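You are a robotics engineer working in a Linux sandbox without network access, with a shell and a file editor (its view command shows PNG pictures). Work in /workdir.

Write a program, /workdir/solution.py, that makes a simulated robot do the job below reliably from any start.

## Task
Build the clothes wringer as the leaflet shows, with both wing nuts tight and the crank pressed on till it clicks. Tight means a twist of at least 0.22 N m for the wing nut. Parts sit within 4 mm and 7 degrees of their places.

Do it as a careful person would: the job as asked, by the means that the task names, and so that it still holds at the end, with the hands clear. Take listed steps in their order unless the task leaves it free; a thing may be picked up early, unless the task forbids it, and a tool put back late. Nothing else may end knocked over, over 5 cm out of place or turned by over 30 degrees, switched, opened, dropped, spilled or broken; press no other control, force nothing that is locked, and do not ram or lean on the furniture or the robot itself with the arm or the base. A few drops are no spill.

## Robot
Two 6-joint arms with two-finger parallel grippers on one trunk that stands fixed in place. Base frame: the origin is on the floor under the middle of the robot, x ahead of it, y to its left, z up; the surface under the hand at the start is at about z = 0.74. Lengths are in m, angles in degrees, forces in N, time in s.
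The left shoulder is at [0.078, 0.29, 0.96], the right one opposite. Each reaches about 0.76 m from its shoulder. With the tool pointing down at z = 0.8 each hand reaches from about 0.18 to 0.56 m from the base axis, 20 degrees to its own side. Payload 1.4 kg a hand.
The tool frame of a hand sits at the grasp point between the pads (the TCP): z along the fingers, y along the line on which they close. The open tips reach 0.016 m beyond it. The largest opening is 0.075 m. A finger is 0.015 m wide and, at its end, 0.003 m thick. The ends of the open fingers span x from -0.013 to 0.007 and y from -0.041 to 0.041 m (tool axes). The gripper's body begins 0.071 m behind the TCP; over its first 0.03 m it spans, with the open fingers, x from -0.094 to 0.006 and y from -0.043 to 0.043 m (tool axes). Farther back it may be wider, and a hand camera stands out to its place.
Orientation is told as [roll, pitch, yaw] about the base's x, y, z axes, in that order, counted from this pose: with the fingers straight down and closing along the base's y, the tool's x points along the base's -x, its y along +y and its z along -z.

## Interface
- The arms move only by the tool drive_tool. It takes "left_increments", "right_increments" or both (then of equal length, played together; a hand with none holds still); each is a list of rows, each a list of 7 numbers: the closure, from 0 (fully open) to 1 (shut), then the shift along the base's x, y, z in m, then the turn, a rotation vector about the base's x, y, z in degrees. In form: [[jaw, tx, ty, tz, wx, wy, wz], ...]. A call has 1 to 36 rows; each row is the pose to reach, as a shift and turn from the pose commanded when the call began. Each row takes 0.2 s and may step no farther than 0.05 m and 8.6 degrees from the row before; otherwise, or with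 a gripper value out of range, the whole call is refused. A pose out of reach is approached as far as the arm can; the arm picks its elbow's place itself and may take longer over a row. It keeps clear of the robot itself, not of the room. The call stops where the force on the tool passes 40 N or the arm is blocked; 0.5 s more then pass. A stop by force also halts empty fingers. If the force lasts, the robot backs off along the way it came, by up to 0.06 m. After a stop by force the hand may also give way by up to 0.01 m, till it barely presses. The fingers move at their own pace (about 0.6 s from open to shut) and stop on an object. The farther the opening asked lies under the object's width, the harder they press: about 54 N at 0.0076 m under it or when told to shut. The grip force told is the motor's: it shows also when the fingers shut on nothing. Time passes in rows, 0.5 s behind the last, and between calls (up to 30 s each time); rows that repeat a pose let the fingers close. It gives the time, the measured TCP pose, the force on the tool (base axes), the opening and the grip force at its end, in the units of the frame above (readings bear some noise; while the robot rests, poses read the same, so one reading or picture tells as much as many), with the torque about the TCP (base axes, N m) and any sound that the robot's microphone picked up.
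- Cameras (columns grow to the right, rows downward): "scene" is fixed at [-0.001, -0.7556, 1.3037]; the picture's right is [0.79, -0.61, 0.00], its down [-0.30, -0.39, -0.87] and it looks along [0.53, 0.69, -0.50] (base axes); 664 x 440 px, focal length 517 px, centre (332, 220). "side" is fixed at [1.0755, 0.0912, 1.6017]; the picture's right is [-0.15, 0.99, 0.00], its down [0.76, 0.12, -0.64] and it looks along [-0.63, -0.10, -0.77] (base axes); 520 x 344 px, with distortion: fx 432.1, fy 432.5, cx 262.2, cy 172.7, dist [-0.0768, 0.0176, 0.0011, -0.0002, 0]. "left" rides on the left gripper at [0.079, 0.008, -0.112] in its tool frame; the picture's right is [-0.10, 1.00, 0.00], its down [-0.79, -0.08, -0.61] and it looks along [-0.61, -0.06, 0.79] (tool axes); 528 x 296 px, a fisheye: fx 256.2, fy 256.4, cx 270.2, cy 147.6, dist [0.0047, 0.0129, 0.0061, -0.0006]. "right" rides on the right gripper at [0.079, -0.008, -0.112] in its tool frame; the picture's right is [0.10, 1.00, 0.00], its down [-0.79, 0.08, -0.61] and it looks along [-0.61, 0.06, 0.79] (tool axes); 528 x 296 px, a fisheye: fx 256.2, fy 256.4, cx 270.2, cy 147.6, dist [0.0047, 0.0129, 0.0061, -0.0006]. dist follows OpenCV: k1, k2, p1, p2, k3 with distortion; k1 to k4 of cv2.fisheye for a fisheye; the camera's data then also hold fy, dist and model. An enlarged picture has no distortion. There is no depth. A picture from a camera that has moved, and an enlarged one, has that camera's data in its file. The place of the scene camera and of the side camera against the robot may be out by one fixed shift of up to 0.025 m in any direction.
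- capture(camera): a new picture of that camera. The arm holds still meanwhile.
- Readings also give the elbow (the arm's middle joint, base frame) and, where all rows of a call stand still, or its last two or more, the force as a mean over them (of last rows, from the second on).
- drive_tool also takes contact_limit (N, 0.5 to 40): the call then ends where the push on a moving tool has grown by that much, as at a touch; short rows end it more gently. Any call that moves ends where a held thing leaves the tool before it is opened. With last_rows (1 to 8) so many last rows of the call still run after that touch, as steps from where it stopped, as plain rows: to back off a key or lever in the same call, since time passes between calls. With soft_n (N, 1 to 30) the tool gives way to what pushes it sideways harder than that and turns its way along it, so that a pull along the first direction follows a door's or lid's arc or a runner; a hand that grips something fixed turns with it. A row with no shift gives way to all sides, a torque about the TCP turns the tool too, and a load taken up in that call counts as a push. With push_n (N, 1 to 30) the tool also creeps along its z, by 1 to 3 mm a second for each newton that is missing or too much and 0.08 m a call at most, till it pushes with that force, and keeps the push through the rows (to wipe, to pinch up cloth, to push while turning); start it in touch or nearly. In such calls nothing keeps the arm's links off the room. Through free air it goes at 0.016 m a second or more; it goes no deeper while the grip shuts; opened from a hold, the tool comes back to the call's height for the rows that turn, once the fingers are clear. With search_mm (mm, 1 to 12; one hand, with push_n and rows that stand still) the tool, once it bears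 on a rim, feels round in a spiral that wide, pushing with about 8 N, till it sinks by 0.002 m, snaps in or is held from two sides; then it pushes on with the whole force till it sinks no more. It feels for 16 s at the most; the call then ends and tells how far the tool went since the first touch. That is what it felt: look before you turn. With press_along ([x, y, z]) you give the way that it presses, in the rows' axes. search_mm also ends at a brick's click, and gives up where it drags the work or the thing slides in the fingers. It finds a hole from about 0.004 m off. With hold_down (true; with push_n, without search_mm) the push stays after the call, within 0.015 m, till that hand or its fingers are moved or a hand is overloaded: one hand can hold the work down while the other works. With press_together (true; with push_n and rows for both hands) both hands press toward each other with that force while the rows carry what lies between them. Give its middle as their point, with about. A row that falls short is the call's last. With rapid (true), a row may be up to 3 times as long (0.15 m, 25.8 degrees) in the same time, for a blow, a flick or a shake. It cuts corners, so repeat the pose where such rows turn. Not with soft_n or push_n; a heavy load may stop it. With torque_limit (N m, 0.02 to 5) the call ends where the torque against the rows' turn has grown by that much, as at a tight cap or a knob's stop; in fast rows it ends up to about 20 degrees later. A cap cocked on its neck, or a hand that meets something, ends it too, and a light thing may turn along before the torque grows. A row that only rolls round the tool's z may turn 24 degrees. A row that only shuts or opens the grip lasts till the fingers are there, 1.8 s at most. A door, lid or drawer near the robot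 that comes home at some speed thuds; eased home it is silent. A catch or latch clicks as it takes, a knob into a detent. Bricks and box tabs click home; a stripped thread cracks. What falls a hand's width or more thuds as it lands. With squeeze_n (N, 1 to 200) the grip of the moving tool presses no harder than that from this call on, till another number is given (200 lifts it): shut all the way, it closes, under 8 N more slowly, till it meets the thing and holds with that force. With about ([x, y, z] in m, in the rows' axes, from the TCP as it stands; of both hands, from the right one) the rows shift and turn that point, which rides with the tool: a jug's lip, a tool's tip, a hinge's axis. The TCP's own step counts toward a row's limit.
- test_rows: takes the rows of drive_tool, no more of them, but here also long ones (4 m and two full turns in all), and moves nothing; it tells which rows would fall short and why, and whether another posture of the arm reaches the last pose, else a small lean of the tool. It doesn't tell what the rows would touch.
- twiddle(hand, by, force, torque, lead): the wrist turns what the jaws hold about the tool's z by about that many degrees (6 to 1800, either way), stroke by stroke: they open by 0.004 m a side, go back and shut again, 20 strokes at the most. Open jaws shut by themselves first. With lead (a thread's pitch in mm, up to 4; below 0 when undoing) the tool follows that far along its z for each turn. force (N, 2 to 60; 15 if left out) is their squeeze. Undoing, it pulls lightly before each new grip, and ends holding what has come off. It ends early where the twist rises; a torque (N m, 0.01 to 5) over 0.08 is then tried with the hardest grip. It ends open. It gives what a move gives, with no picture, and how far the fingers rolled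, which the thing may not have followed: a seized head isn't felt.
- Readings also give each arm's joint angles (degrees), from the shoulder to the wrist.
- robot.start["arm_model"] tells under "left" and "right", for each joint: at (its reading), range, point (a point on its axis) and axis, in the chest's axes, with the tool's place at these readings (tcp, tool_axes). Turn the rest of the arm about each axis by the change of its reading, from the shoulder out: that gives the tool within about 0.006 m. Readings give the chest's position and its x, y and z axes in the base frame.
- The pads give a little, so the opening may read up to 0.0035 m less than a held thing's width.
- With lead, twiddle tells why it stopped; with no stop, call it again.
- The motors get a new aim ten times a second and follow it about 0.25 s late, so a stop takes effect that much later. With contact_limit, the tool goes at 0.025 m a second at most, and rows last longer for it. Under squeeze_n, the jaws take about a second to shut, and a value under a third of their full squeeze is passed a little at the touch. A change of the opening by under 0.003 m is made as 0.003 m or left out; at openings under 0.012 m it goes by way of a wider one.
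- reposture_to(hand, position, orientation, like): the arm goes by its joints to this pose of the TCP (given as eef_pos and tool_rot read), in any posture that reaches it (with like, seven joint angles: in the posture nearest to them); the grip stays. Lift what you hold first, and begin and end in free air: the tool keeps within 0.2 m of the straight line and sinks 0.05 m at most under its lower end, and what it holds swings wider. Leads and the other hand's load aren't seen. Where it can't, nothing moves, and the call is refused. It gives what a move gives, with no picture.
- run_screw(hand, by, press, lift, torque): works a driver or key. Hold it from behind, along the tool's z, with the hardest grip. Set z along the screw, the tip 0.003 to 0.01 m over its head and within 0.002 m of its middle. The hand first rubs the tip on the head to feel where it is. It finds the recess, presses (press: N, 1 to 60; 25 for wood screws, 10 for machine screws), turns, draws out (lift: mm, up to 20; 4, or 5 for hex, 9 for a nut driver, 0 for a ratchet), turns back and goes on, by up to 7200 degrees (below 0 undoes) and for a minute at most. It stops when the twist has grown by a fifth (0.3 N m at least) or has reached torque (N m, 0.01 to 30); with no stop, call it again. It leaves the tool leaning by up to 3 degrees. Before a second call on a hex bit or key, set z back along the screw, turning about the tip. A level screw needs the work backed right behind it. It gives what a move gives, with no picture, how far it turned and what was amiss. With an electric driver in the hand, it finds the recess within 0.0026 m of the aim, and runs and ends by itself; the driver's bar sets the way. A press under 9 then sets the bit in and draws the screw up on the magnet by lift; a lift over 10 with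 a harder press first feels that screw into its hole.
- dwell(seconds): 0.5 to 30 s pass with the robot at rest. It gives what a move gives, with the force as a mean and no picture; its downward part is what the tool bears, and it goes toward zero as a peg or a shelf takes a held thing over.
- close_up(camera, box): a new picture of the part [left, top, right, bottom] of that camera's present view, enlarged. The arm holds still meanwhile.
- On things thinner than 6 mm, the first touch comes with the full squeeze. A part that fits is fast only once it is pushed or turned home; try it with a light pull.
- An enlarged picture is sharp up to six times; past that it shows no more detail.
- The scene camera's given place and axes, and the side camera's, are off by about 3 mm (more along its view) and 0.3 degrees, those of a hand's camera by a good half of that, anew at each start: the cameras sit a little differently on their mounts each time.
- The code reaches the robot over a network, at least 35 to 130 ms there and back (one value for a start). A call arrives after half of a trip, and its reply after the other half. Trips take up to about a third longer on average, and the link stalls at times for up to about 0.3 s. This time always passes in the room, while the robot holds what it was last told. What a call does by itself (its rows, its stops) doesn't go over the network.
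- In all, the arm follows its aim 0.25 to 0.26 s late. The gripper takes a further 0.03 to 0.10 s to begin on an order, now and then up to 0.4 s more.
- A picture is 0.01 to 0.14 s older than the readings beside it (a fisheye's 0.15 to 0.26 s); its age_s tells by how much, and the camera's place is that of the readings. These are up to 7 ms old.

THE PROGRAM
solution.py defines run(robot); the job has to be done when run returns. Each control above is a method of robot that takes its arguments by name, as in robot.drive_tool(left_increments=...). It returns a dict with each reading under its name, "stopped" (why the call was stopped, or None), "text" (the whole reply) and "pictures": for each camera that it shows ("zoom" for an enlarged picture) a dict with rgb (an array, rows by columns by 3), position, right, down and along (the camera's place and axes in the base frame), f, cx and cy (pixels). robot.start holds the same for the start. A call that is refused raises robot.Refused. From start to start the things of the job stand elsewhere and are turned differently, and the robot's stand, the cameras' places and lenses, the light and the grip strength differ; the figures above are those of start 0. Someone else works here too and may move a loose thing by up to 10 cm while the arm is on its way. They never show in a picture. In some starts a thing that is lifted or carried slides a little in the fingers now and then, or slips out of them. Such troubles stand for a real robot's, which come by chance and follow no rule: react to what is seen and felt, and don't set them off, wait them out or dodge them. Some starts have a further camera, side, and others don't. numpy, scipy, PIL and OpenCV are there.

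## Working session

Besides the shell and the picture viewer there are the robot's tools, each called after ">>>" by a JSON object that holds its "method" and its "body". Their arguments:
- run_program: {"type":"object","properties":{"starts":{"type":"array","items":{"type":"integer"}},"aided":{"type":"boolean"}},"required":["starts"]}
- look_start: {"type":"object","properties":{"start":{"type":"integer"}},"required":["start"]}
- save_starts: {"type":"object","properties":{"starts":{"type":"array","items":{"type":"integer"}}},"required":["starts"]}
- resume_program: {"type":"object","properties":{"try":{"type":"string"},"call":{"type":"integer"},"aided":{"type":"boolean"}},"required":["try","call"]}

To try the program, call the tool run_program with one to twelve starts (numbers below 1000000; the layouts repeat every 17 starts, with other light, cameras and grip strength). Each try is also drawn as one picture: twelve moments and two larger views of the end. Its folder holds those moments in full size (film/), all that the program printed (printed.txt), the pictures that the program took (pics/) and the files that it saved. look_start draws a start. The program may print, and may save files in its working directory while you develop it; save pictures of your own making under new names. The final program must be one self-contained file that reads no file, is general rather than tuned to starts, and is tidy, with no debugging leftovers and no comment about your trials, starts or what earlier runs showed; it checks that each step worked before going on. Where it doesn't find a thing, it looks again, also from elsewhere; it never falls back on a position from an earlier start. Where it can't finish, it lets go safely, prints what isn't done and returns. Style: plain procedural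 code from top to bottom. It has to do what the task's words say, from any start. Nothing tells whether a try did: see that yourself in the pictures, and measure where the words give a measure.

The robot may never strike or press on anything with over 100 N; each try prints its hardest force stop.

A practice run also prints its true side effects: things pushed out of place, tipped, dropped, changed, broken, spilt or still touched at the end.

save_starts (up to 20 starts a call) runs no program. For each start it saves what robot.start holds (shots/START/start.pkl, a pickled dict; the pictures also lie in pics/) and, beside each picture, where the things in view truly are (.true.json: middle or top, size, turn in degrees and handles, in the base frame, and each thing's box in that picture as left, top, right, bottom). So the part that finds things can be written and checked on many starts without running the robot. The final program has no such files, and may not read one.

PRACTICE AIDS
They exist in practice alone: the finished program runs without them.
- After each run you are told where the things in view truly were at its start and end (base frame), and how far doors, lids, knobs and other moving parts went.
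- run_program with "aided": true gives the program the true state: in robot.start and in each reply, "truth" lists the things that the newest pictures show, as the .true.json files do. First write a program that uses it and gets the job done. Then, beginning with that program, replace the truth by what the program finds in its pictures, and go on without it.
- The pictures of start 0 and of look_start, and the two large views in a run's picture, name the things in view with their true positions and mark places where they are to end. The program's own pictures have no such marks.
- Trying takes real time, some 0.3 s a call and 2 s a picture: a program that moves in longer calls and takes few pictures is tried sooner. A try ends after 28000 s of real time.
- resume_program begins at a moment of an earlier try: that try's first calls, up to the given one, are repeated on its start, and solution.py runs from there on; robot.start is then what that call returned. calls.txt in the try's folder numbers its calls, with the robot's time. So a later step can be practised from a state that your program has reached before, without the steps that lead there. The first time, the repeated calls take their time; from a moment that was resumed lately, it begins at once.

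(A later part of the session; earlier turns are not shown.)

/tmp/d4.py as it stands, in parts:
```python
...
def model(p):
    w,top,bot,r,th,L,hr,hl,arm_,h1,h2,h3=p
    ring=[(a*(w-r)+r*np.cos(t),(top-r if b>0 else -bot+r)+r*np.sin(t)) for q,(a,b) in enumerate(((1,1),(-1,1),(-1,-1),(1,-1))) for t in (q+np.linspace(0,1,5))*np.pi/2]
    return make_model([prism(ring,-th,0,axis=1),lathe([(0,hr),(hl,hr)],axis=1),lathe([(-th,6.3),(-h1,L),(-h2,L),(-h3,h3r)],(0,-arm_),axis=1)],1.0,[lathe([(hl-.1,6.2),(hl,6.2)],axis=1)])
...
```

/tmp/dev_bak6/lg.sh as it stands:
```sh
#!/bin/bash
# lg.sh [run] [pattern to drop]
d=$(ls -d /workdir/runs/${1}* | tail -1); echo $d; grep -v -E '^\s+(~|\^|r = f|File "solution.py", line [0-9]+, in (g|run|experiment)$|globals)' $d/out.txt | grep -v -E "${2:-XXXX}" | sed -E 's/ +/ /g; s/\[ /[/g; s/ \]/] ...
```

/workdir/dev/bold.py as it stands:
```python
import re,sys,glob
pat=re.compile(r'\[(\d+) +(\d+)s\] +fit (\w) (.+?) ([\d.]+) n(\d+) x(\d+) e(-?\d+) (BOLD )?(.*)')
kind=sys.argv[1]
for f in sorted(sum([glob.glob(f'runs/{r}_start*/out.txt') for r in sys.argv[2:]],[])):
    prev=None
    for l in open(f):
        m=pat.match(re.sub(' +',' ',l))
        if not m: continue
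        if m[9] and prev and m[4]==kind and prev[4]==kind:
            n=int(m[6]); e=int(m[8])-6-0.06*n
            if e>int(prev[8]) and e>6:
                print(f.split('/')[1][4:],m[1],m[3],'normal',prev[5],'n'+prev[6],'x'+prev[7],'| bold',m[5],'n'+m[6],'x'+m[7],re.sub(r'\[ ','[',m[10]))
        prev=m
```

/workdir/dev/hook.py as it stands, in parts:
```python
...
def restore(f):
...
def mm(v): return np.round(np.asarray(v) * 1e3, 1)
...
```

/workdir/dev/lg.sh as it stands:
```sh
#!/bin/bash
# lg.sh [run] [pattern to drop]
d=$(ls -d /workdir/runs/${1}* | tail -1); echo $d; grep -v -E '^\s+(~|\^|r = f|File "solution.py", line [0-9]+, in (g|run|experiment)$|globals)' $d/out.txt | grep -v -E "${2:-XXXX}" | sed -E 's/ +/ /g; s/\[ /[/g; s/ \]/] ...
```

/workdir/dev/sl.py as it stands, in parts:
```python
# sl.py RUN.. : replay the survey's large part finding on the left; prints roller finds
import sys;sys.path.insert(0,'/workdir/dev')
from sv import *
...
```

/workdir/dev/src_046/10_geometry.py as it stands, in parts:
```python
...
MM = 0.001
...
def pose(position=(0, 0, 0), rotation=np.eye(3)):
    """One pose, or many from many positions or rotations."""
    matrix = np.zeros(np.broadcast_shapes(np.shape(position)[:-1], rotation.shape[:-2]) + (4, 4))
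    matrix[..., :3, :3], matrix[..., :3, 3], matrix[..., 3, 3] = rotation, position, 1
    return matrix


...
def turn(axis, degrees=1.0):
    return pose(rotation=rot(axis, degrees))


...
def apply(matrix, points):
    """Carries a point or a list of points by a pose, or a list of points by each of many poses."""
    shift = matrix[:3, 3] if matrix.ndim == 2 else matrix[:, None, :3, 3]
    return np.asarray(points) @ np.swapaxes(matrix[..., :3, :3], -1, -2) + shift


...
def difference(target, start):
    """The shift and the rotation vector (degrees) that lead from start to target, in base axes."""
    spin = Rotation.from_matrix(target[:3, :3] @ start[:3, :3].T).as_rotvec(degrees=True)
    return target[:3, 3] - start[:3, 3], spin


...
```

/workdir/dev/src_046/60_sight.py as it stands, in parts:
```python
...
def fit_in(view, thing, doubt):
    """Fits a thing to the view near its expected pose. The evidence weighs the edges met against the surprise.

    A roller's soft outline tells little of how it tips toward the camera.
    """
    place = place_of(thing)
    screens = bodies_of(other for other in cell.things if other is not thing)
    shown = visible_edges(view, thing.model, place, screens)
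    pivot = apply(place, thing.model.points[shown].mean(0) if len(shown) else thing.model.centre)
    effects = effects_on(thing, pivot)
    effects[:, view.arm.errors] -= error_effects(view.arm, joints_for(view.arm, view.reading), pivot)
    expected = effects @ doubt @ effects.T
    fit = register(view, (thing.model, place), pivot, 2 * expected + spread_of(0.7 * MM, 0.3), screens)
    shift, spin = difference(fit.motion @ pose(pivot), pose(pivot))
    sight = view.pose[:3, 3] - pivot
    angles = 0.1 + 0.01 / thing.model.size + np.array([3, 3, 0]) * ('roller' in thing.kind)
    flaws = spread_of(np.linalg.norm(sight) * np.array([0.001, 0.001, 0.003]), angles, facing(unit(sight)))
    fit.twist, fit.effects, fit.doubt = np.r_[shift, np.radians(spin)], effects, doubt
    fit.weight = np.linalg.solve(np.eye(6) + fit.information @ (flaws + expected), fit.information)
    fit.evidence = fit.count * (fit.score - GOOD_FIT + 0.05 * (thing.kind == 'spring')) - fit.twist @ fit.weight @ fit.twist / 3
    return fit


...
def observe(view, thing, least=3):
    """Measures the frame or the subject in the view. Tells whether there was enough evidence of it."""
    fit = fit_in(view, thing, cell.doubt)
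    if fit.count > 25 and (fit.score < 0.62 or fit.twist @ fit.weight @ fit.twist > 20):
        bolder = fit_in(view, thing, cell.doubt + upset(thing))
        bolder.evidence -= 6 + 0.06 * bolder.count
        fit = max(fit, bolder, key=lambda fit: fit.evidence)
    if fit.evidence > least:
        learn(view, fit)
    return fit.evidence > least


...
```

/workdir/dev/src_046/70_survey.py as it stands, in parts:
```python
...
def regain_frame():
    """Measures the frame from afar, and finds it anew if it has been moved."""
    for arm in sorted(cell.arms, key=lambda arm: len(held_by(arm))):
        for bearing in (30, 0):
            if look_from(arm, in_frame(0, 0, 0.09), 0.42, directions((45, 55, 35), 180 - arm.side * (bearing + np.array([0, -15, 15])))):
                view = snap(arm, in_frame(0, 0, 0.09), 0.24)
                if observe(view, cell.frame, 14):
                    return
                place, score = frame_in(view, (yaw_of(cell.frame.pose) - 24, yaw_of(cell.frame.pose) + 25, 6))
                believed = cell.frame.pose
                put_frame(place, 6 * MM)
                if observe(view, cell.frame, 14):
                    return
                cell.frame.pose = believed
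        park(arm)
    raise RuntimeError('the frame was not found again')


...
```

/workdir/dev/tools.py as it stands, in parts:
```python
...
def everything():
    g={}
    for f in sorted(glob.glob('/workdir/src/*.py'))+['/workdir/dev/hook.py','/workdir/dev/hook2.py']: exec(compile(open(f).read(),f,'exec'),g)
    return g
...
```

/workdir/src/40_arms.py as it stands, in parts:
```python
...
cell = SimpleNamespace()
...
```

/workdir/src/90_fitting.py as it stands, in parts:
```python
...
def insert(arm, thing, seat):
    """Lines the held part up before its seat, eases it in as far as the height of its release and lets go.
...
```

View /workdir/v/s.png

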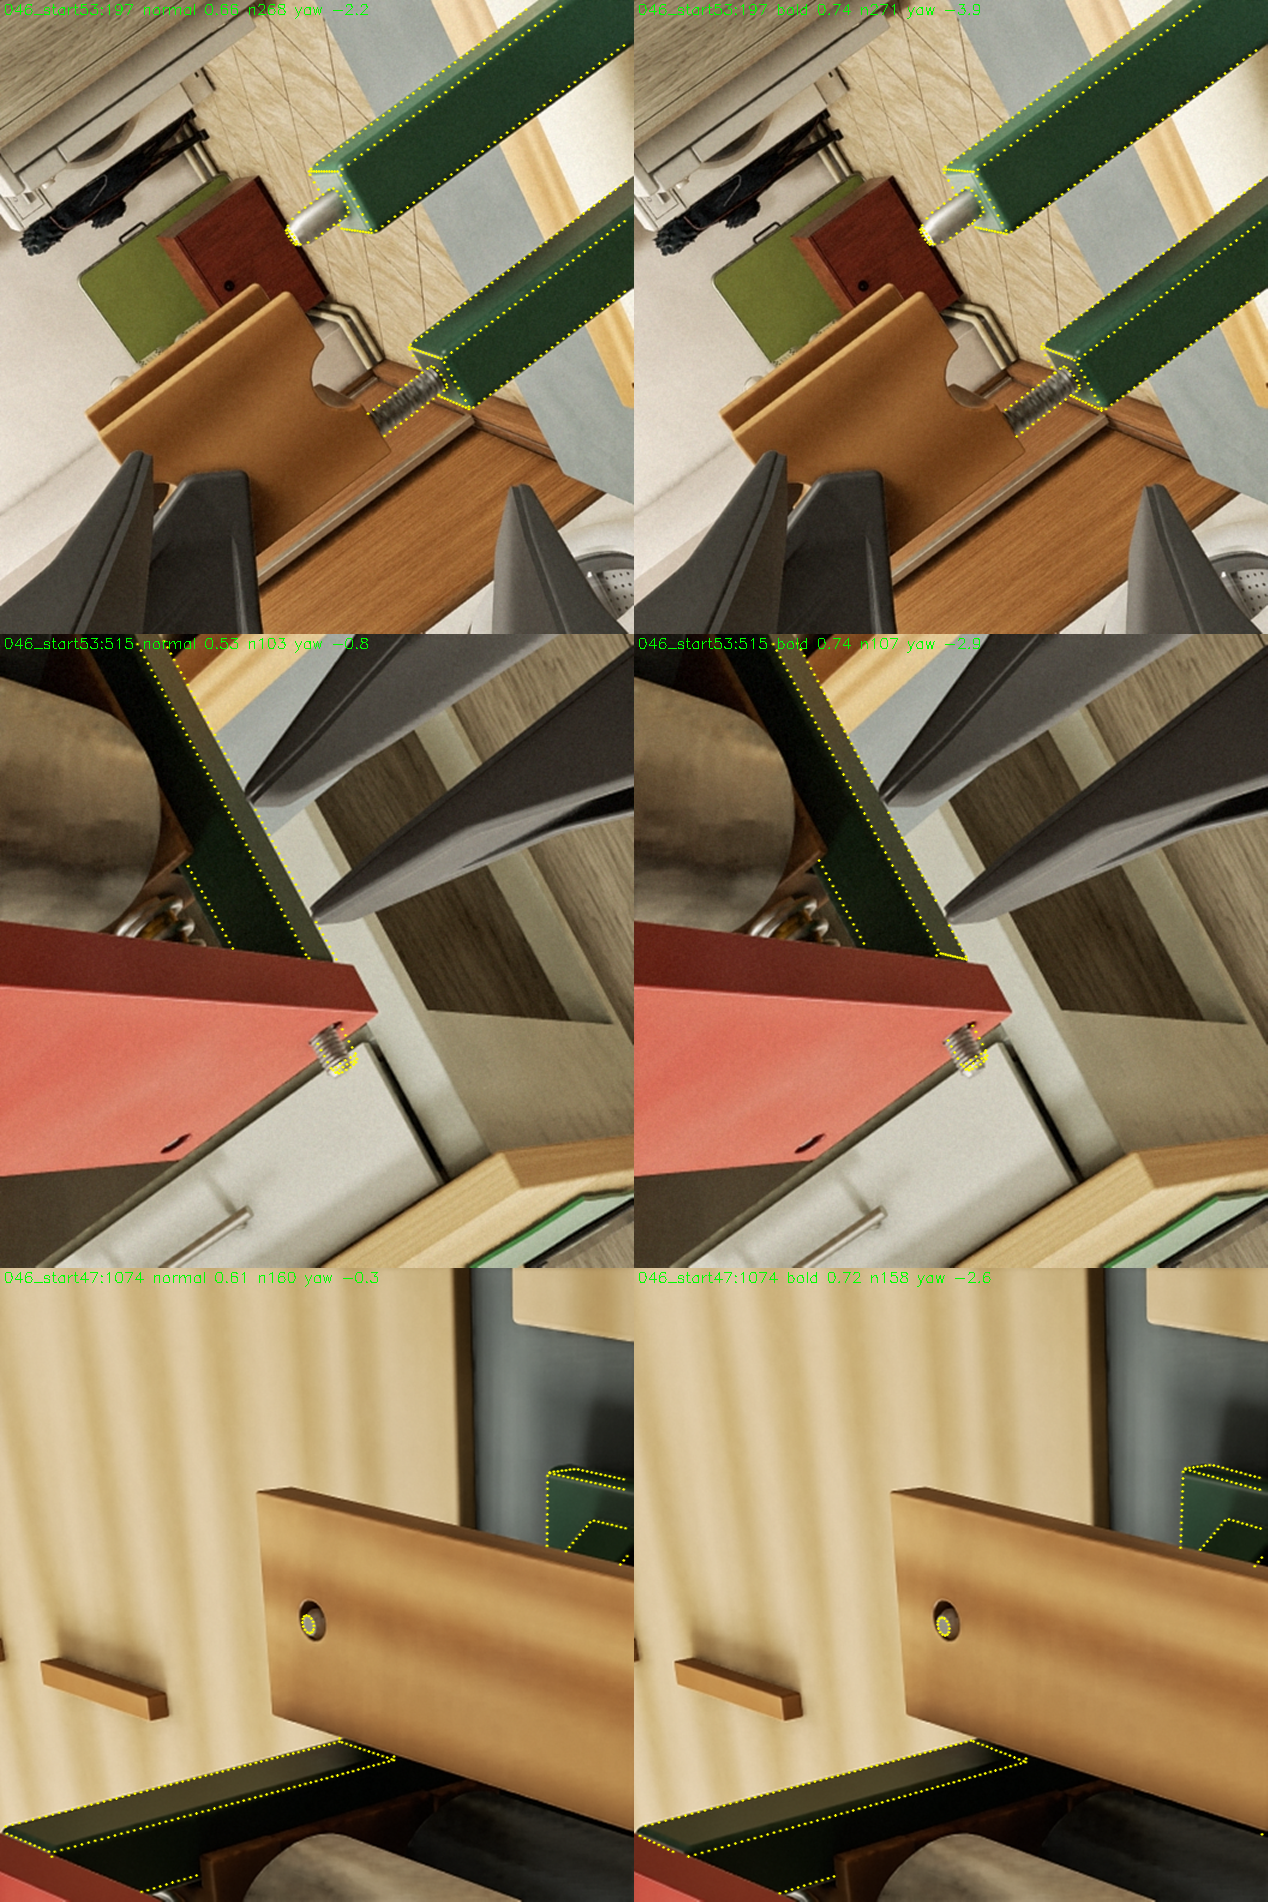

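```bash
cd /workdir; cat > /tmp/e1.py <<'E'
import sys; sys.path.insert(0,'/workdir/dev'); from sub import *
sub('60',
("""    A roller's soft outline tells little of how it tips toward the camera.
""","""    A roller's soft outline tells little of how it tips toward the camera, and a few of the frame's rounded edges little of its turn.
"""),
("""    pivot = apply(place, thing.model.points[shown].mean(0) if len(shown) else thing.model.centre)
""","""    points = apply(place, thing.model.points[shown] if len(shown) else thing.model.centre[None])
    pivot, levers = points.mean(0), np.sqrt(points.var(0).sum() - points.var(0)) + MM
"""),
("""    fit.twist, fit.effects""","""    flaws[3:, 3:] += np.diag(0.6 * MM / levers) ** 2 * (thing is cell.frame)
    fit.twist, fit.effects"""),
("""fit.count > 25 and (fit.score < 0.62 or""","""fit.count > 25 and (fit.score < (0.47 if thing is cell.frame else 0.62) or"""))
sub('70',("""                if observe(view, cell.frame, 14):
                    return
                place""","""                if observe(view, cell.frame, 7):
                    return
                place"""),("""                if observe(view, cell.frame, 14):
                    return
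                cell.frame""","""                if observe(view, cell.frame, 8):
                    return
                cell.frame"""))
E
python3 /tmp/e1.py; python3 dev/bold.py frame 046 | awk '{print $1":"$2}' > /tmp/list; cat > dev/bv2.py <<'E'
import sys; sys.path.insert(0,'dev'); from tools import *
g=everything(); globals().update(g)
for spec in open('/tmp/list').read().split():
    run,n=spec.split(':')
    try: d=restore(f'runs/046_{run}/st/{int(n):04d}.pkl')
    except FileNotFoundError: continue
    v=d['views'][0]; before=cell.frame.pose.copy()
    f=fit_in(v,cell.frame,cell.doubt)
    ok=observe(v,cell.frame,6); s,w=difference(cell.frame.pose,before)
    print(spec,f'{f.score:.2f} n{f.count:.0f} x{f.twist@f.weight@f.twist:.0f}',int(ok),mm(s[:2]),round(w[2],1),end=' | ')
E
python3 dev/bv2.py | sed -E 's/ +/ /g; s/\[ /[/g; s/ \]/]/g'
```

```text
start44:544 0.55 n78 x0 1 [0. 0.] 0.0 | start44:558 0.26 n171 x20 1 [-7.4 -0.5] 3.4 | start44:573 0.53 n111 x0 1 [-0. -0.] -0.0 | start44:593 0.45 n162 x22 1 [-5.3 0.8] 2.6 | start45:221 0.53 n196 x0 1 [-0. 0.] 0.0 | start45:223 0.36 n391 x30 1 [-4.8 -6.2] 3.1 | start46:205 0.65 n264 x7 1 [0. 0.] -0.0 | start46:252 0.57 n85 x34 1 [8.7 0.7] 2.9 | start46:335 0.76 n142 x32 1 [-0.4 0.5] 0.3 | start46:490 0.51 n66 x37 1 [0.7 1.4] -0.8 | start46:560 0.55 n61 x1 1 [-0. -0.1] 0.0 | start46:759 0.61 n93 x32 1 [-6.5 5.] 2.8 | start46:922 0.62 n201 x16 1 [-0.1 -1.4] -0.1 | start47:433 0.50 n113 x1 1 [0. -0.] -0.0 | start47:435 0.32 n171 x13 1 [-7.9 -0.5] 2.5 | start47:436 0.50 n122 x3 1 [0.9 -0.1] 0.3 | start47:440 0.30 n168 x12 1 [-7.7 -1.] 2.8 | start47:441 0.52 n119 x2 1 [0.8 -0.2] 0.2 | start47:445 0.30 n182 x2 1 [-7.2 -1.] 2.9 | start47:446 0.55 n107 x0 1 [-0.3 0.1] -0.1 | start47:453 0.33 n187 x34 1 [7.4 -4.] -2.4 | start47:454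 0.48 n141 x3 1 [-0. -0.2] -0.0 | start47:618 0.57 n86 x8 1 [-0. -0.1] -0.0 | start47:846 0.54 n82 x7 1 [0.1 0.] 0.0 | start47:931 0.57 n77 x13 1 [-0. -0.1] 0.0 | start47:947 0.58 n84 x3 1 [0.2 0.1] -0.1 | start47:1074 0.61 n160 x0 1 [0. -0.] 0.0 | start47:1086 0.37 n256 x16 1 [-17.1 -0.5] 0.7 | start48:912 0.55 n125 x1 1 [0. 0.] 0.0 | start48:954 0.57 n89 x1 1 [-0. -0.] 0.0 | start48:955 0.34 n180 x68 1 [4.9 -0.7] 2.5 | start49:548 0.50 n98 x24 1 [-3.4 -1.] 0.4 | start49:602 0.65 n77 x19 1 [-0. 0.1] 0.0 | start49:726 0.61 n61 x1 1 [-0. -0.] -0.0 | start49:911 0.46 n66 x19 1 [3.8 1.6] -2.6 | start50:30 0.64 n37 x42 1 [-2.3 2.5] 1.2 | start50:759 0.54 n66 x0 1 [0. -0.] 0.0 | start50:802 0.54 n88 x34 1 [1.8 9.9] -0.1 | start50:1208 0.57 n115 x13 1 [-0.1 -0.3] -0.0 | start50:1227 0.57 n137 x15 1 [0.1 -0.2] -0.0 | start51:138 0.81 n178 x16 1 [0. 0.] 0.0 | start52:226 0.65 n277 x58 1 [-4.3 5.3] 1.7 | start52:229 0.62 n114 x23 1 [-0.9 -4.7] -1.3 | start52:231 0.61 n312 x21 1 [-0.6 5.1] 2.0 | start52:357 0.33 n232 x35 1 [2.8 -4.4] -0.9 | start52:885 0.55 n75 x9 1 [-0. -0.] -0.0 | start52:959 0.48 n186 x18 0 [0. 0.] 0.0 | start53:197 0.66 n268 x5 1 [-0. 0.1] 0.0 | start53:231 0.73 n199 x20 1 [0.9 1.7] 1.6 | start53:233 0.69 n291 x13 1 [1.7 -1.] 0.0 | start53:262 0.51 n127 x13 1 [1.1 0.8] 0.3 | start53:515 0.53 n103 x1 1 [0. 0.] 0.0 | start53:750 0.60 n66 x2 1 [-0. -0.1] -0.0 | start53:752 0.63 n80 x6 1 [1.2 0.9] -0.3 | start53:839 0.51 n54 x0 0 [0. 0.] 0.0 | start56:499 0.51 n82 x6 0 [0. 0.] 0.0 | start56:757 0.60 n109 x4 1 [0.1 -0.] 0.0 | start56:763 0.59 n77 x24 1 [-1.3 -8.4] 0.5 | start56:768 0.70 n74 x33 1 [-0.9 -0.3] 0.2 | start56:773 0.72 n75 x32 1 [0.5 -0.2] -0.1 | start56:884 0.61 n96 x9 1 [0.2 1.2] -0.0 | start56:1140 0.58 n143 x2 1 [0. -0.] -0.0 | start60:462 0.50 n77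 x3 0 [0. 0.] 0.0 | start60:518 0.46 n173 x7 1 [-3.6 0.6] -0.7 | start60:634 0.63 n78 x21 1 [-2.3 0.8] 1.7 | start60:733 0.56 n80 x7 1 [-0.1 0.] 0.0 | start60:739 0.53 n69 x8 0 [0. 0.] 0.0 | start60:769 0.59 n77 x3 1 [0. 0.] -0.0 | start60:857 0.55 n72 x11 0 [0. 0.] 0.0 | 
```

```bash
cd /workdir; grep -n "def more_hooks" -A45 dev/hook2.py | cut -c1-260 | grep -E "stroke|swing|tighten|nut" ; for s in 47 48 50 53 60; do echo "== $s"; dev/lg.sh 046_start$s " settle " | grep -B14 "is not tight" | cut -c1-150; done
```

```text
22-    _wrap('swing',None,lambda r,arm,nut,h,**k:arm.opening==0 and log('  swing',round(h),round(heading_of(arm),1),mm(arm.width),arm.force,arm.torque))
23-    _wrap('stroke',lambda arm,nut,end:log(' STROKE',mm(nut.pose[:3,3]),round(yaw_of(place_of(nut))),rel(true_pose(arm),swing_pose(nut,heading_of(arm))),round(heading_of(arm))))
== 47
[612 1011s] fit l wing nut 0.67 n129 x4 e31 [-0.6 0.2 -0.8] [0.1 -0.3 2.7]
[612 1011s] STROKE [-20.8 125.8 202.6] 111 [0.3 -1.3 2.5] [-0.2 0.1 0.] 21
[615 1019s] swing -78 -77.0 34.8 [-3.4 -0.3 -0.1] [-0.06 0.11 0.11]
[618 1023s] fit l frame 0.57 n86 x10 e10 [-0.8 -0.6 2.2] [0.1 0. 0.]
[618 1023s] fit l frame 0.68 n113 x18 e23 BOLD [-22. -5.2 1.2] [-0. 0.1 7.6]
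[618 1023s] fit l wing nut 0.26 n178 x15 e-33 [1.1 2.2 0.] [-0.1 -0. -16.6]
[618 1023s] fit l wing nut 0.26 n141 x144 e-70 [-0.1 3.9 -3.6] [0.1 -0. 19.1]
[618 1023s] fit l wing nut 0.38 n134 x144 e-54 [-0.4 3.7 -3.6] [0.1 0.2 10.9]
[618 1023s] fit l wing nut 0.39 n120 x93 e-34 [1.7 3.8 -3.5] [-0.7 -0. -8.]
[618 1023s] fit l wing nut 0.28 n144 x76 e-45 [0.1 0.2 -3.9] [0.1 -0.2 16.6]
[618 1023s] fit l wing nut 0.25 n154 x84 e-53 [0.9 3.5 -1.3] [-0.4 0.3 26.2]
[618 1023s] fit l wing nut 0.26 n178 x15 e-33 [1.1 2.2 0.] [-0.1 -0. -16.6]
[618 1023s] fit l wing nut 0.26 n178 x15 e-33 [1.1 2.2 0.] [-0.1 -0. -16.6]
[618 1023s] fit l wing nut 0.33 n137 x8 e-16 BOLD [-0.3 14.9 -5.3] [9.4 1. -2.3]
wing nut: the wing nut is not tight
== 48
[823 1488s] STOPPED stopped in row 7 (right hand): the torque grew by the amount asked; the commanded pose is now the measured one
[823 1488s] swing -15 30.2 13.1 [-1.3 0.1 2.2] [-0.1 -0.06 -0.23]
[824 1490s] swing 23 25.3 13.3 [7.3 0.6 0.1] [-0.05 -0.13 0.38]
[826 1491s] fit r frame 0.61 n53 x11 e6 [0. -1. 3.7] [0.1 0.1 0.1]
[826 1491s] fit r frame 0.60 n53 x7 e7 BOLD [-1.9 -2.2 3.1] [-0. 0. 0.8]
[826 1491s] fit r wing nut 0.21 n121 x39 e-39 [1.2 -0.6 -1.7] [0.2 -0.1 -27.5]
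[826 1491s] fit r wing nut 0.20 n95 x29 e-31 [-0.1 1.8 -2.3] [-0.1 0.1 -6.]
[826 1491s] fit r wing nut 0.32 n96 x72 e-34 [2.6 -2.5 -3.6] [-0.4 -0.1 24.2]
[826 1491s] fit r wing nut 0.45 n90 x51 e-15 [-0.2 1.6 -2.4] [-0. -0.1 8.9]
[826 1491s] fit r wing nut 0.45 n77 x138 e-43 [2.3 -0.8 -3.9] [0.2 0.4 -23.3]
[826 1491s] fit r wing nut 0.25 n112 x155 e-71 [2.3 -2.9 -3.3] [0.1 0.1 -25.2]
[826 1491s] fit r wing nut 0.45 n90 x51 e-15 [-0.2 1.6 -2.4] [-0. -0.1 8.9]
[826 1491s] fit r wing nut 0.45 n90 x51 e-15 [-0.2 1.6 -2.4] [-0. -0.1 8.9]
[826 1491s] fit r wing nut 0.58 n131 x10 e17 BOLD [14.4 -9.5 2.5] [-9.6 -11.7 4.3]
wing nut: the wing nut is not tight
== 50
[924 1622s] STROKE [20.1 -130. 196.9] 174 [0.5 -1.8 -1.6] [0.5 0.2 -0.2] -3
[926 1624s] STOPPED stopped in row 3 (right hand): the torque grew by the amount asked; the commanded pose is now the measured one
[926 1624s] swing -22 -8.2 14.1 [0.8 2.9 2.3] [-0.08 0.08 -0.03]
[927 1625s] swing -15 -13.2 14.1 [-3.1 -4.5 1.2] [0.07 -0.01 0.55]
[929 1626s] fit r frame 0.83 n79 x15 e27 [-2.6 -1.6 -1.5] [-0.1 0.1 -1.2]
[929 1626s] fit r wing nut 0.31 n69 x7 e-10 [-0.3 1.1 0.8] [0. -0.1 -1.2]
[929 1626s] fit r wing nut 0.36 n78 x49 e-21 [-1. -3.8 0.7] [0.1 -0.1 16.6]
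[929 1626s] fit r wing nut 0.42 n71 x20 e-6 [-0.9 -0.6 0.9] [0.1 -0. 27.2]
[929 1626s] fit r wing nut 0.54 n70 x80 e-18 [0.9 3.3 1.] [-0.3 0.2 5.3]
[929 1626s] fit r wing nut 0.35 n78 x36 e-17 [-0.7 3.6 2.6] [0.1 0.1 -22.8]
[929 1626s] fit r wing nut 0.36 n74 x18 e-10 [1. -0.9 0.7] [0.1 -0.2 28.1]
[929 1626s] fit r wing nut 0.42 n71 x20 e-6 [-0.9 -0.6 0.9] [0.1 -0. 27.2]
[929 1626s] fit r wing nut 0.42 n71 x20 e-6 [-0.9 -0.6 0.9] [0.1 -0. 27.2]
[929 1626s] fit r wing nut 0.59 n71 x8 e9 BOLD [6.2 0. 2.9] [1.1 2.1 35.]
wing nut: the wing nut is not tight
== 53
[888 1591s] STROKE [-3.1 -109.4 201.8] 71 [12.4 -12.4 -1.] [-1.4 -1.9 0.9] 70
[890 1595s] STOPPED stopped in row 6 (right hand): the held thing left the tool; the commanded pose is now the measured one
[890 1595s] swing -30 33.9 13.7 [0. 0.3 0.] [0.05 -0.01 -0.01]
[893 1597s] fit r frame 0.53 n88 x13 e5 [-0.2 4. 1.5] [0.1 -0.1 -0.1]
[893 1597s] fit r frame 0.55 n90 x5 e10 BOLD [-1.2 1.7 1.4] [0.1 0. -3.2]
[893 1597s] fit r wing nut 0.31 n152 x25 e-25 [-2.8 2.2 3.9] [0.1 -0.2 -29.5]
[893 1597s] fit r wing nut 0.26 n140 x15 e-28 [-0.7 -0.9 3.7] [0.4 -0.3 -18.]
[893 1597s] fit r wing nut 0.35 n101 x28 e-17 [1.6 1.6 -5.2] [-0.1 -0.3 -24.5]
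[893 1597s] fit r wing nut 0.40 n93 x45 e-17 [-2.6 5.4 -6.6] [-0.1 0.3 -21.]
[893 1597s] fit r wing nut 0.28 n149 x45 e-35 [-4.2 4.7 3.] [0. -0.1 11.2]
[893 1597s] fit r wing nut 0.28 n151 x36 e-34 [-5.1 4.3 3.2] [0. -0.2 -8.9]
[893 1597s] fit r wing nut 0.35 n101 x28 e-17 [1.6 1.6 -5.2] [-0.1 -0.3 -24.5]
[893 1597s] fit r wing nut 0.35 n101 x28 e-17 [1.6 1.6 -5.2] [-0.1 -0.3 -24.5]
[893 1597s] fit r wing nut 0.44 n94 x17 e-4 BOLD [13.2 -15.7 -4.3] [-3.4 -17.3 27.8]
wing nut: the wing nut is not tight
== 60
[647 1115s] swing -82 -20.4 13.3 [1.9 0.5 0.1] [-0.05 -0.02 -0.13]
[648 1116s] swing -27 -27.0 13.3 [-3.7 -1.7 0.8] [0. -0.1 0.33]
[649 1117s] swing -34 -33.6 13.3 [-1.5 -4.6 -1.] [0.12 -0.01 0.64]
[651 1118s] fit l frame 0.47 n99 x14 e0 [-3. 3.7 1.5] [-0. -0.1 0.3]
[651 1118s] fit l frame 0.33 n78 x195 e-72 BOLD [5.9 1.5 -17.4] [-0. -0.1 -2.1]
[651 1118s] fit l wing nut 0.36 n127 x5 e-9 [-1.5 -1. -1.5] [-0.4 -1.4 -4.5]
[651 1118s] fit l wing nut 0.37 n148 x3 e-8 [2.1 -0.1 -0.9] [-0.8 -0.4 -3.3]
[651 1118s] fit l wing nut 0.37 n132 x16 e-12 [-1.9 -4.5 -1.4] [-0.4 -0.8 -3.8]
[651 1118s] fit l wing nut 0.43 n115 x24 e-7 [-1.8 -6.7 -1.3] [-0.7 -0.6 3.9]
[651 1118s] fit l wing nut 0.55 n127 x14 e12 [-1.7 -4. -1.3] [-0.9 0.1 -8.]
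[651 1118s] fit l wing nut 0.43 n123 x31 e-9 [-1.3 -5.2 -1.3] [0.1 -0.4 -29.1]
[651 1118s] fit l wing nut 0.55 n127 x14 e12 [-1.7 -4. -1.3] [-0.9 0.1 -8.]
[651 1118s] fit l wing nut 0.55 n127 x14 e12 [-1.7 -4. -1.3] [-0.9 0.1 -8.]
[651 1118s] fit l wing nut 0.59 n129 x1 e21 BOLD [-4.5 -2. -1.9] [-2.6 1.4 -9.1]
wing nut: the wing nut is not tight
```

```bash
cd /workdir; sed -n 1,205p src/40_arms.py
```

```text
# ---------------------------------------------------------------- the arms and what is known of the cell

cell = SimpleNamespace()

OPENING = 0.075
TOOL_DOWN = np.diag([-1.0, 1.0, -1.0])
LINKS = ((0, 0, 0), (0.02, 0, 0), (0, 0, 0.264), (0, 0, 0.2524), (0, 0, 0.0738), (0, 0, 0.1665))
AXES = (Z, Y, Y, Y, -X, Z)
TCP_ASIDE = 0.044
JOINT_LOW = np.array([-120, -85, 4, -74, -82, -118])
JOINT_HIGH = np.array([120, 115, 158, 101, 82, 118])
LAG = np.array([0.28, 0.75, 0.45, 0.25, 0.48, 0.38])
PLAY = 0.15
STIFFNESS = np.radians([80, 80, 80, 10, 10, 10])
HAND_WEIGHT = 0.4
MIDDLING = np.array([0, 25, 80, 45, 0, 0])


def link_poses(arm, joints):
    """The poses of the arm's foot and its six links, for one posture or many; the last is the tool's."""
    poses = [pose(arm.foot + 0 * joints[..., :3])]
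    for link, axis, angle in zip(LINKS, AXES, joints.T):
        poses.append(poses[-1] @ pose(link, rot(axis, angle)))
    return poses[:-1] + [poses[-1] @ pose(TCP_ASIDE * X)]


def tool_at(arm, joints):
    return link_poses(arm, joints)[-1]


def joints_for(arm, tools):
    """The joint angles for one or many tool poses; out of reach, the elbow's angle is negative."""
    x, z = tools[..., :3, 0], tools[..., :3, 2]
    centre = tools[..., :3, 3] - TCP_ASIDE * x - LINKS[5][2] * z - arm.foot
    heading = np.arctan2(centre[..., 1], centre[..., 0])
    out = np.stack([np.cos(heading), np.sin(heading), 0 * heading], -1)
    swing = np.arcsin((z * np.cross(Z, out)).sum(-1).clip(-1, 1))
    pitch = np.arctan2((z * out).sum(-1), z[..., 2]) % (2 * np.pi)
    reach = (centre * out).sum(-1) - LINKS[1][0] - LINKS[4][2] * np.sin(pitch)
    height = centre[..., 2] - LINKS[4][2] * np.cos(pitch)
    upper, fore = LINKS[2][2], LINKS[3][2]
    bend = (reach ** 2 + height ** 2 - upper ** 2 - fore ** 2) / (2 * upper * fore)
    elbow = np.where(bend < 1, np.arccos(bend.clip(-1, 1)), 1 - bend)
    shoulder = np.arctan2(reach, height) - np.arctan2(fore * np.sin(elbow), upper + fore * np.cos(elbow))
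    unrolled = np.cos(pitch)[..., None] * out - np.sin(pitch)[..., None] * Z
    roll = np.arctan2((x * np.cross(z, unrolled)).sum(-1), (x * unrolled).sum(-1))
    return np.degrees(np.stack([heading, shoulder, elbow, pitch - shoulder - elbow, swing, roll], -1))


def leeway(joints):
    """Degrees to the nearest joint limit; near a stretched elbow they count less."""
    room = np.minimum(joints - JOINT_LOW, JOINT_HIGH - joints)
    return np.minimum(room.min(-1), (joints[..., 2] - 14) / 2)


def tool_pose(position, tilt=0, yaw=0, roll=0):
    """A tool pose that points down, rolled about itself, tilted away from the robot and then turned."""
    return pose(position, rot(Z, yaw) @ rot(Y, -tilt) @ rot(Z, roll) @ TOOL_DOWN)


def take_readings(reply):
    cell.sounds += reply['text'].partition('heard:')[2].partition('\n')[0]
    for arm in cell.arms:
        angles = Rotation.from_euler('xyz', reply[arm.name + '_tool_rot'], degrees=True)
        arm.reading = pose(reply[arm.name + '_eef_pos'], angles.as_matrix() @ TOOL_DOWN)
        arm.joints = joints_for(arm, arm.reading)
        arm.width = reply[arm.name + '_gripper_width']
        arm.force = np.array(reply[arm.name + '_wrist_force'])
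        arm.torque = np.array(reply[arm.name + '_torque'])


def other_arm(arm):
    return cell.arms[arm is cell.arms[0]]


# The motors' readings miss the true poses. A Kalman filter learns a small twist of every link of both arms
# from the pictures. It also holds the errors of the frame's pose and of the subject, the part in work.

ARM_ERRORS = 59
FRAME_ERRORS = slice(2 * ARM_ERRORS, 2 * ARM_ERRORS + 6)
SUBJECT_ERRORS = slice(2 * ARM_ERRORS + 6, 2 * ARM_ERRORS + 12)
LOCAL_DOUBT = np.r_[[1.2 * MM] * 3, [np.radians(0.25)] * 3]


def arm_doubts():
    """The sizes expected of the links' twists, of the joints' sag and play and of what these leave unexplained."""
    twists = [np.r_[[2 * MM] * 3, np.radians((0.5 if link < 4 else 1.5) + 1.5 * np.abs(axis))]
              for link, axis in enumerate((0 * Z, *AXES))]
    return np.r_[np.concatenate(twists), np.radians([0.2, 0.2, 0.5, 0.5, 0.5] + [PLAY] * 6), LOCAL_DOUBT]


def carried(place, point):
    """Turns a twist in the axes of a pose into the shift of a point and the turn, in base axes."""
    axes = place[..., :3, :3]
    return np.block([[axes, np.cross(axes, (point - place[..., :3, 3])[..., None], axis=-2)], [0 * axes, axes]])


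def error_effects(arm, joints, point):
    """How each of the arm's errors shifts a point that rides with the tool, and turns the tool."""
    links = link_poses(arm, joints)
    effects = [carried(link, point) for link in links]
    origins = np.array([link[..., :3, 3] for link in links])
    hinges = np.stack([effect[..., 3:] @ axis for effect, axis in zip(effects[1:], AXES)], -1)
    masses = ((1.4, origins[2:4].mean(0)), (1.0, origins[3:5].mean(0)), (1.2, origins[5:].mean(0)))
    for joint in range(1, 6):
        load = sum(mass * np.cross(centre - origins[joint + 1], -9.8 * Z) for mass, centre in masses[min(joint - 1, 2):])
        effects.append(hinges[..., [joint]] * (load * hinges[..., 3:, joint]).sum(-1)[..., None, None])
    return np.concatenate(effects + [hinges * arm.play, carried(pose(origins[6]), point)], -1)


def true_pose(arm, reading=None):
    reading = arm.reading if reading is None else reading
    error = error_effects(arm, joints_for(arm, reading), reading[..., :3, 3]) @ cell.errors[arm.errors]
    return moved(reading, error[..., :3], np.degrees(error[..., 3:]))


def reading_for(arm, true):
    reading = true
    for _ in range(4):
        reading = moved(reading, *difference(true, true_pose(arm, reading)))
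    return reading


def postures_for(arm, trues):
    """The joint angles for many true poses, roughly: the arm's errors are taken for mere offsets of its joints."""
    return joints_for(arm, trues) + MIDDLING - joints_for(arm, true_pose(arm, tool_at(arm, MIDDLING)))


def age_errors():
    """The unexplained part of an arm's error fades as the arm leaves the posture where it was seen."""
    for arm in cell.arms:
        kept = np.exp(-np.linalg.norm(arm.joints - arm.seen_joints) / 100 - 0.02)
        local = np.arange(arm.errors.stop - 6, arm.errors.stop)
        cell.errors[local] *= kept
        cell.doubt[local] *= kept
        cell.doubt[:, local] *= kept
        cell.doubt[local, local] += (1 - kept ** 2) * LOCAL_DOUBT ** 2
        arm.seen_joints = arm.joints


def set_doubt(errors, spread):
    cell.doubt[errors] = cell.doubt[:, errors] = 0
    cell.doubt[errors, errors] = spread


def make_thing(kind, place, holder=None):
    """A part's pose is kept relative to its holder: an arm, the frame, or none for a loose part.

    Home is where it last lay, borne the weight (N) with which it hangs on a hand.
    """
    return SimpleNamespace(kind=kind, model=FRAME if kind == 'frame' else MODELS[kind], pose=place, holder=holder,
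                           home=place, borne=0.0, spins=np.zeros(len(COILS)))


def place_of(thing):
    if thing.holder is None:
        return thing.pose
    return (cell.frame.pose if thing.holder is cell.frame else true_pose(thing.holder)) @ thing.pose


def hand_over(thing, holder):
    """Keeps the thing where it is, but relative to another holder."""
    place = place_of(thing)
    thing.pose, thing.holder = np.eye(4), holder
    thing.pose = inverse(place_of(thing)) @ place


def held_by(holder):
    return [thing for thing in cell.things if thing.holder is holder]


def bodies_of(things):
    return [(thing.model, place_of(thing)) for thing in things]


def gripper(width):
    return [(FINGERS[side], pose(side * width / 2 * Y)) for side in (1, -1)] + [(HAND, np.eye(4)), (CAMERA, np.eye(4))]


def arm_bodies(arm, tool=None, width=None):
    """The gripper, the wrist and the forearm, as they are or as they would be at a true pose."""
    links = link_poses(arm, arm.joints if tool is None else postures_for(arm, tool))
    tool, width = (true_pose(arm), arm.width) if tool is None else (tool, width)
    return [(model, tool @ offset) for model, offset in gripper(width)] + [(WRIST, links[4]), (FOREARM, links[3])]


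def set_up(robot):
    cell.robot, cell.mishaps = robot, (RuntimeError, ValueError, IndexError, robot.Refused)
    cell.arms = [SimpleNamespace(name=name, side=side, foot=np.array([0.06, 0.3 * side, 0]) + robot.start['chest position'],
                                 errors=slice(number * ARM_ERRORS, (number + 1) * ARM_ERRORS), sag=np.zeros(6),
                                 play=np.zeros(6), thrusts=[], tried=[])
                 for number, (name, side) in enumerate((('left', 1), ('right', -1)))]
    cell.sounds = ''
    take_readings(robot.start)
    for arm in cell.arms:
        arm.lens = robot.start['pictures'][arm.name]
        arm.mount = inverse(arm.reading) @ make_view(arm.lens).pose
        arm.command = arm.sent = arm.reading
        arm.opening, arm.seen_joints = min(arm.width, OPENING), arm.joints
    cell.doubt = np.diag(np.r_[arm_doubts(), arm_doubts(), np.zeros(12)] ** 2)
    cell.errors = np.zeros(len(cell.doubt))
    cell.frame, cell.subject, cell.things, cell.fixtures = None, None, [], [(STAND, np.eye(4))]
    cell.table, cell.last_seen = 0.74, {}
```

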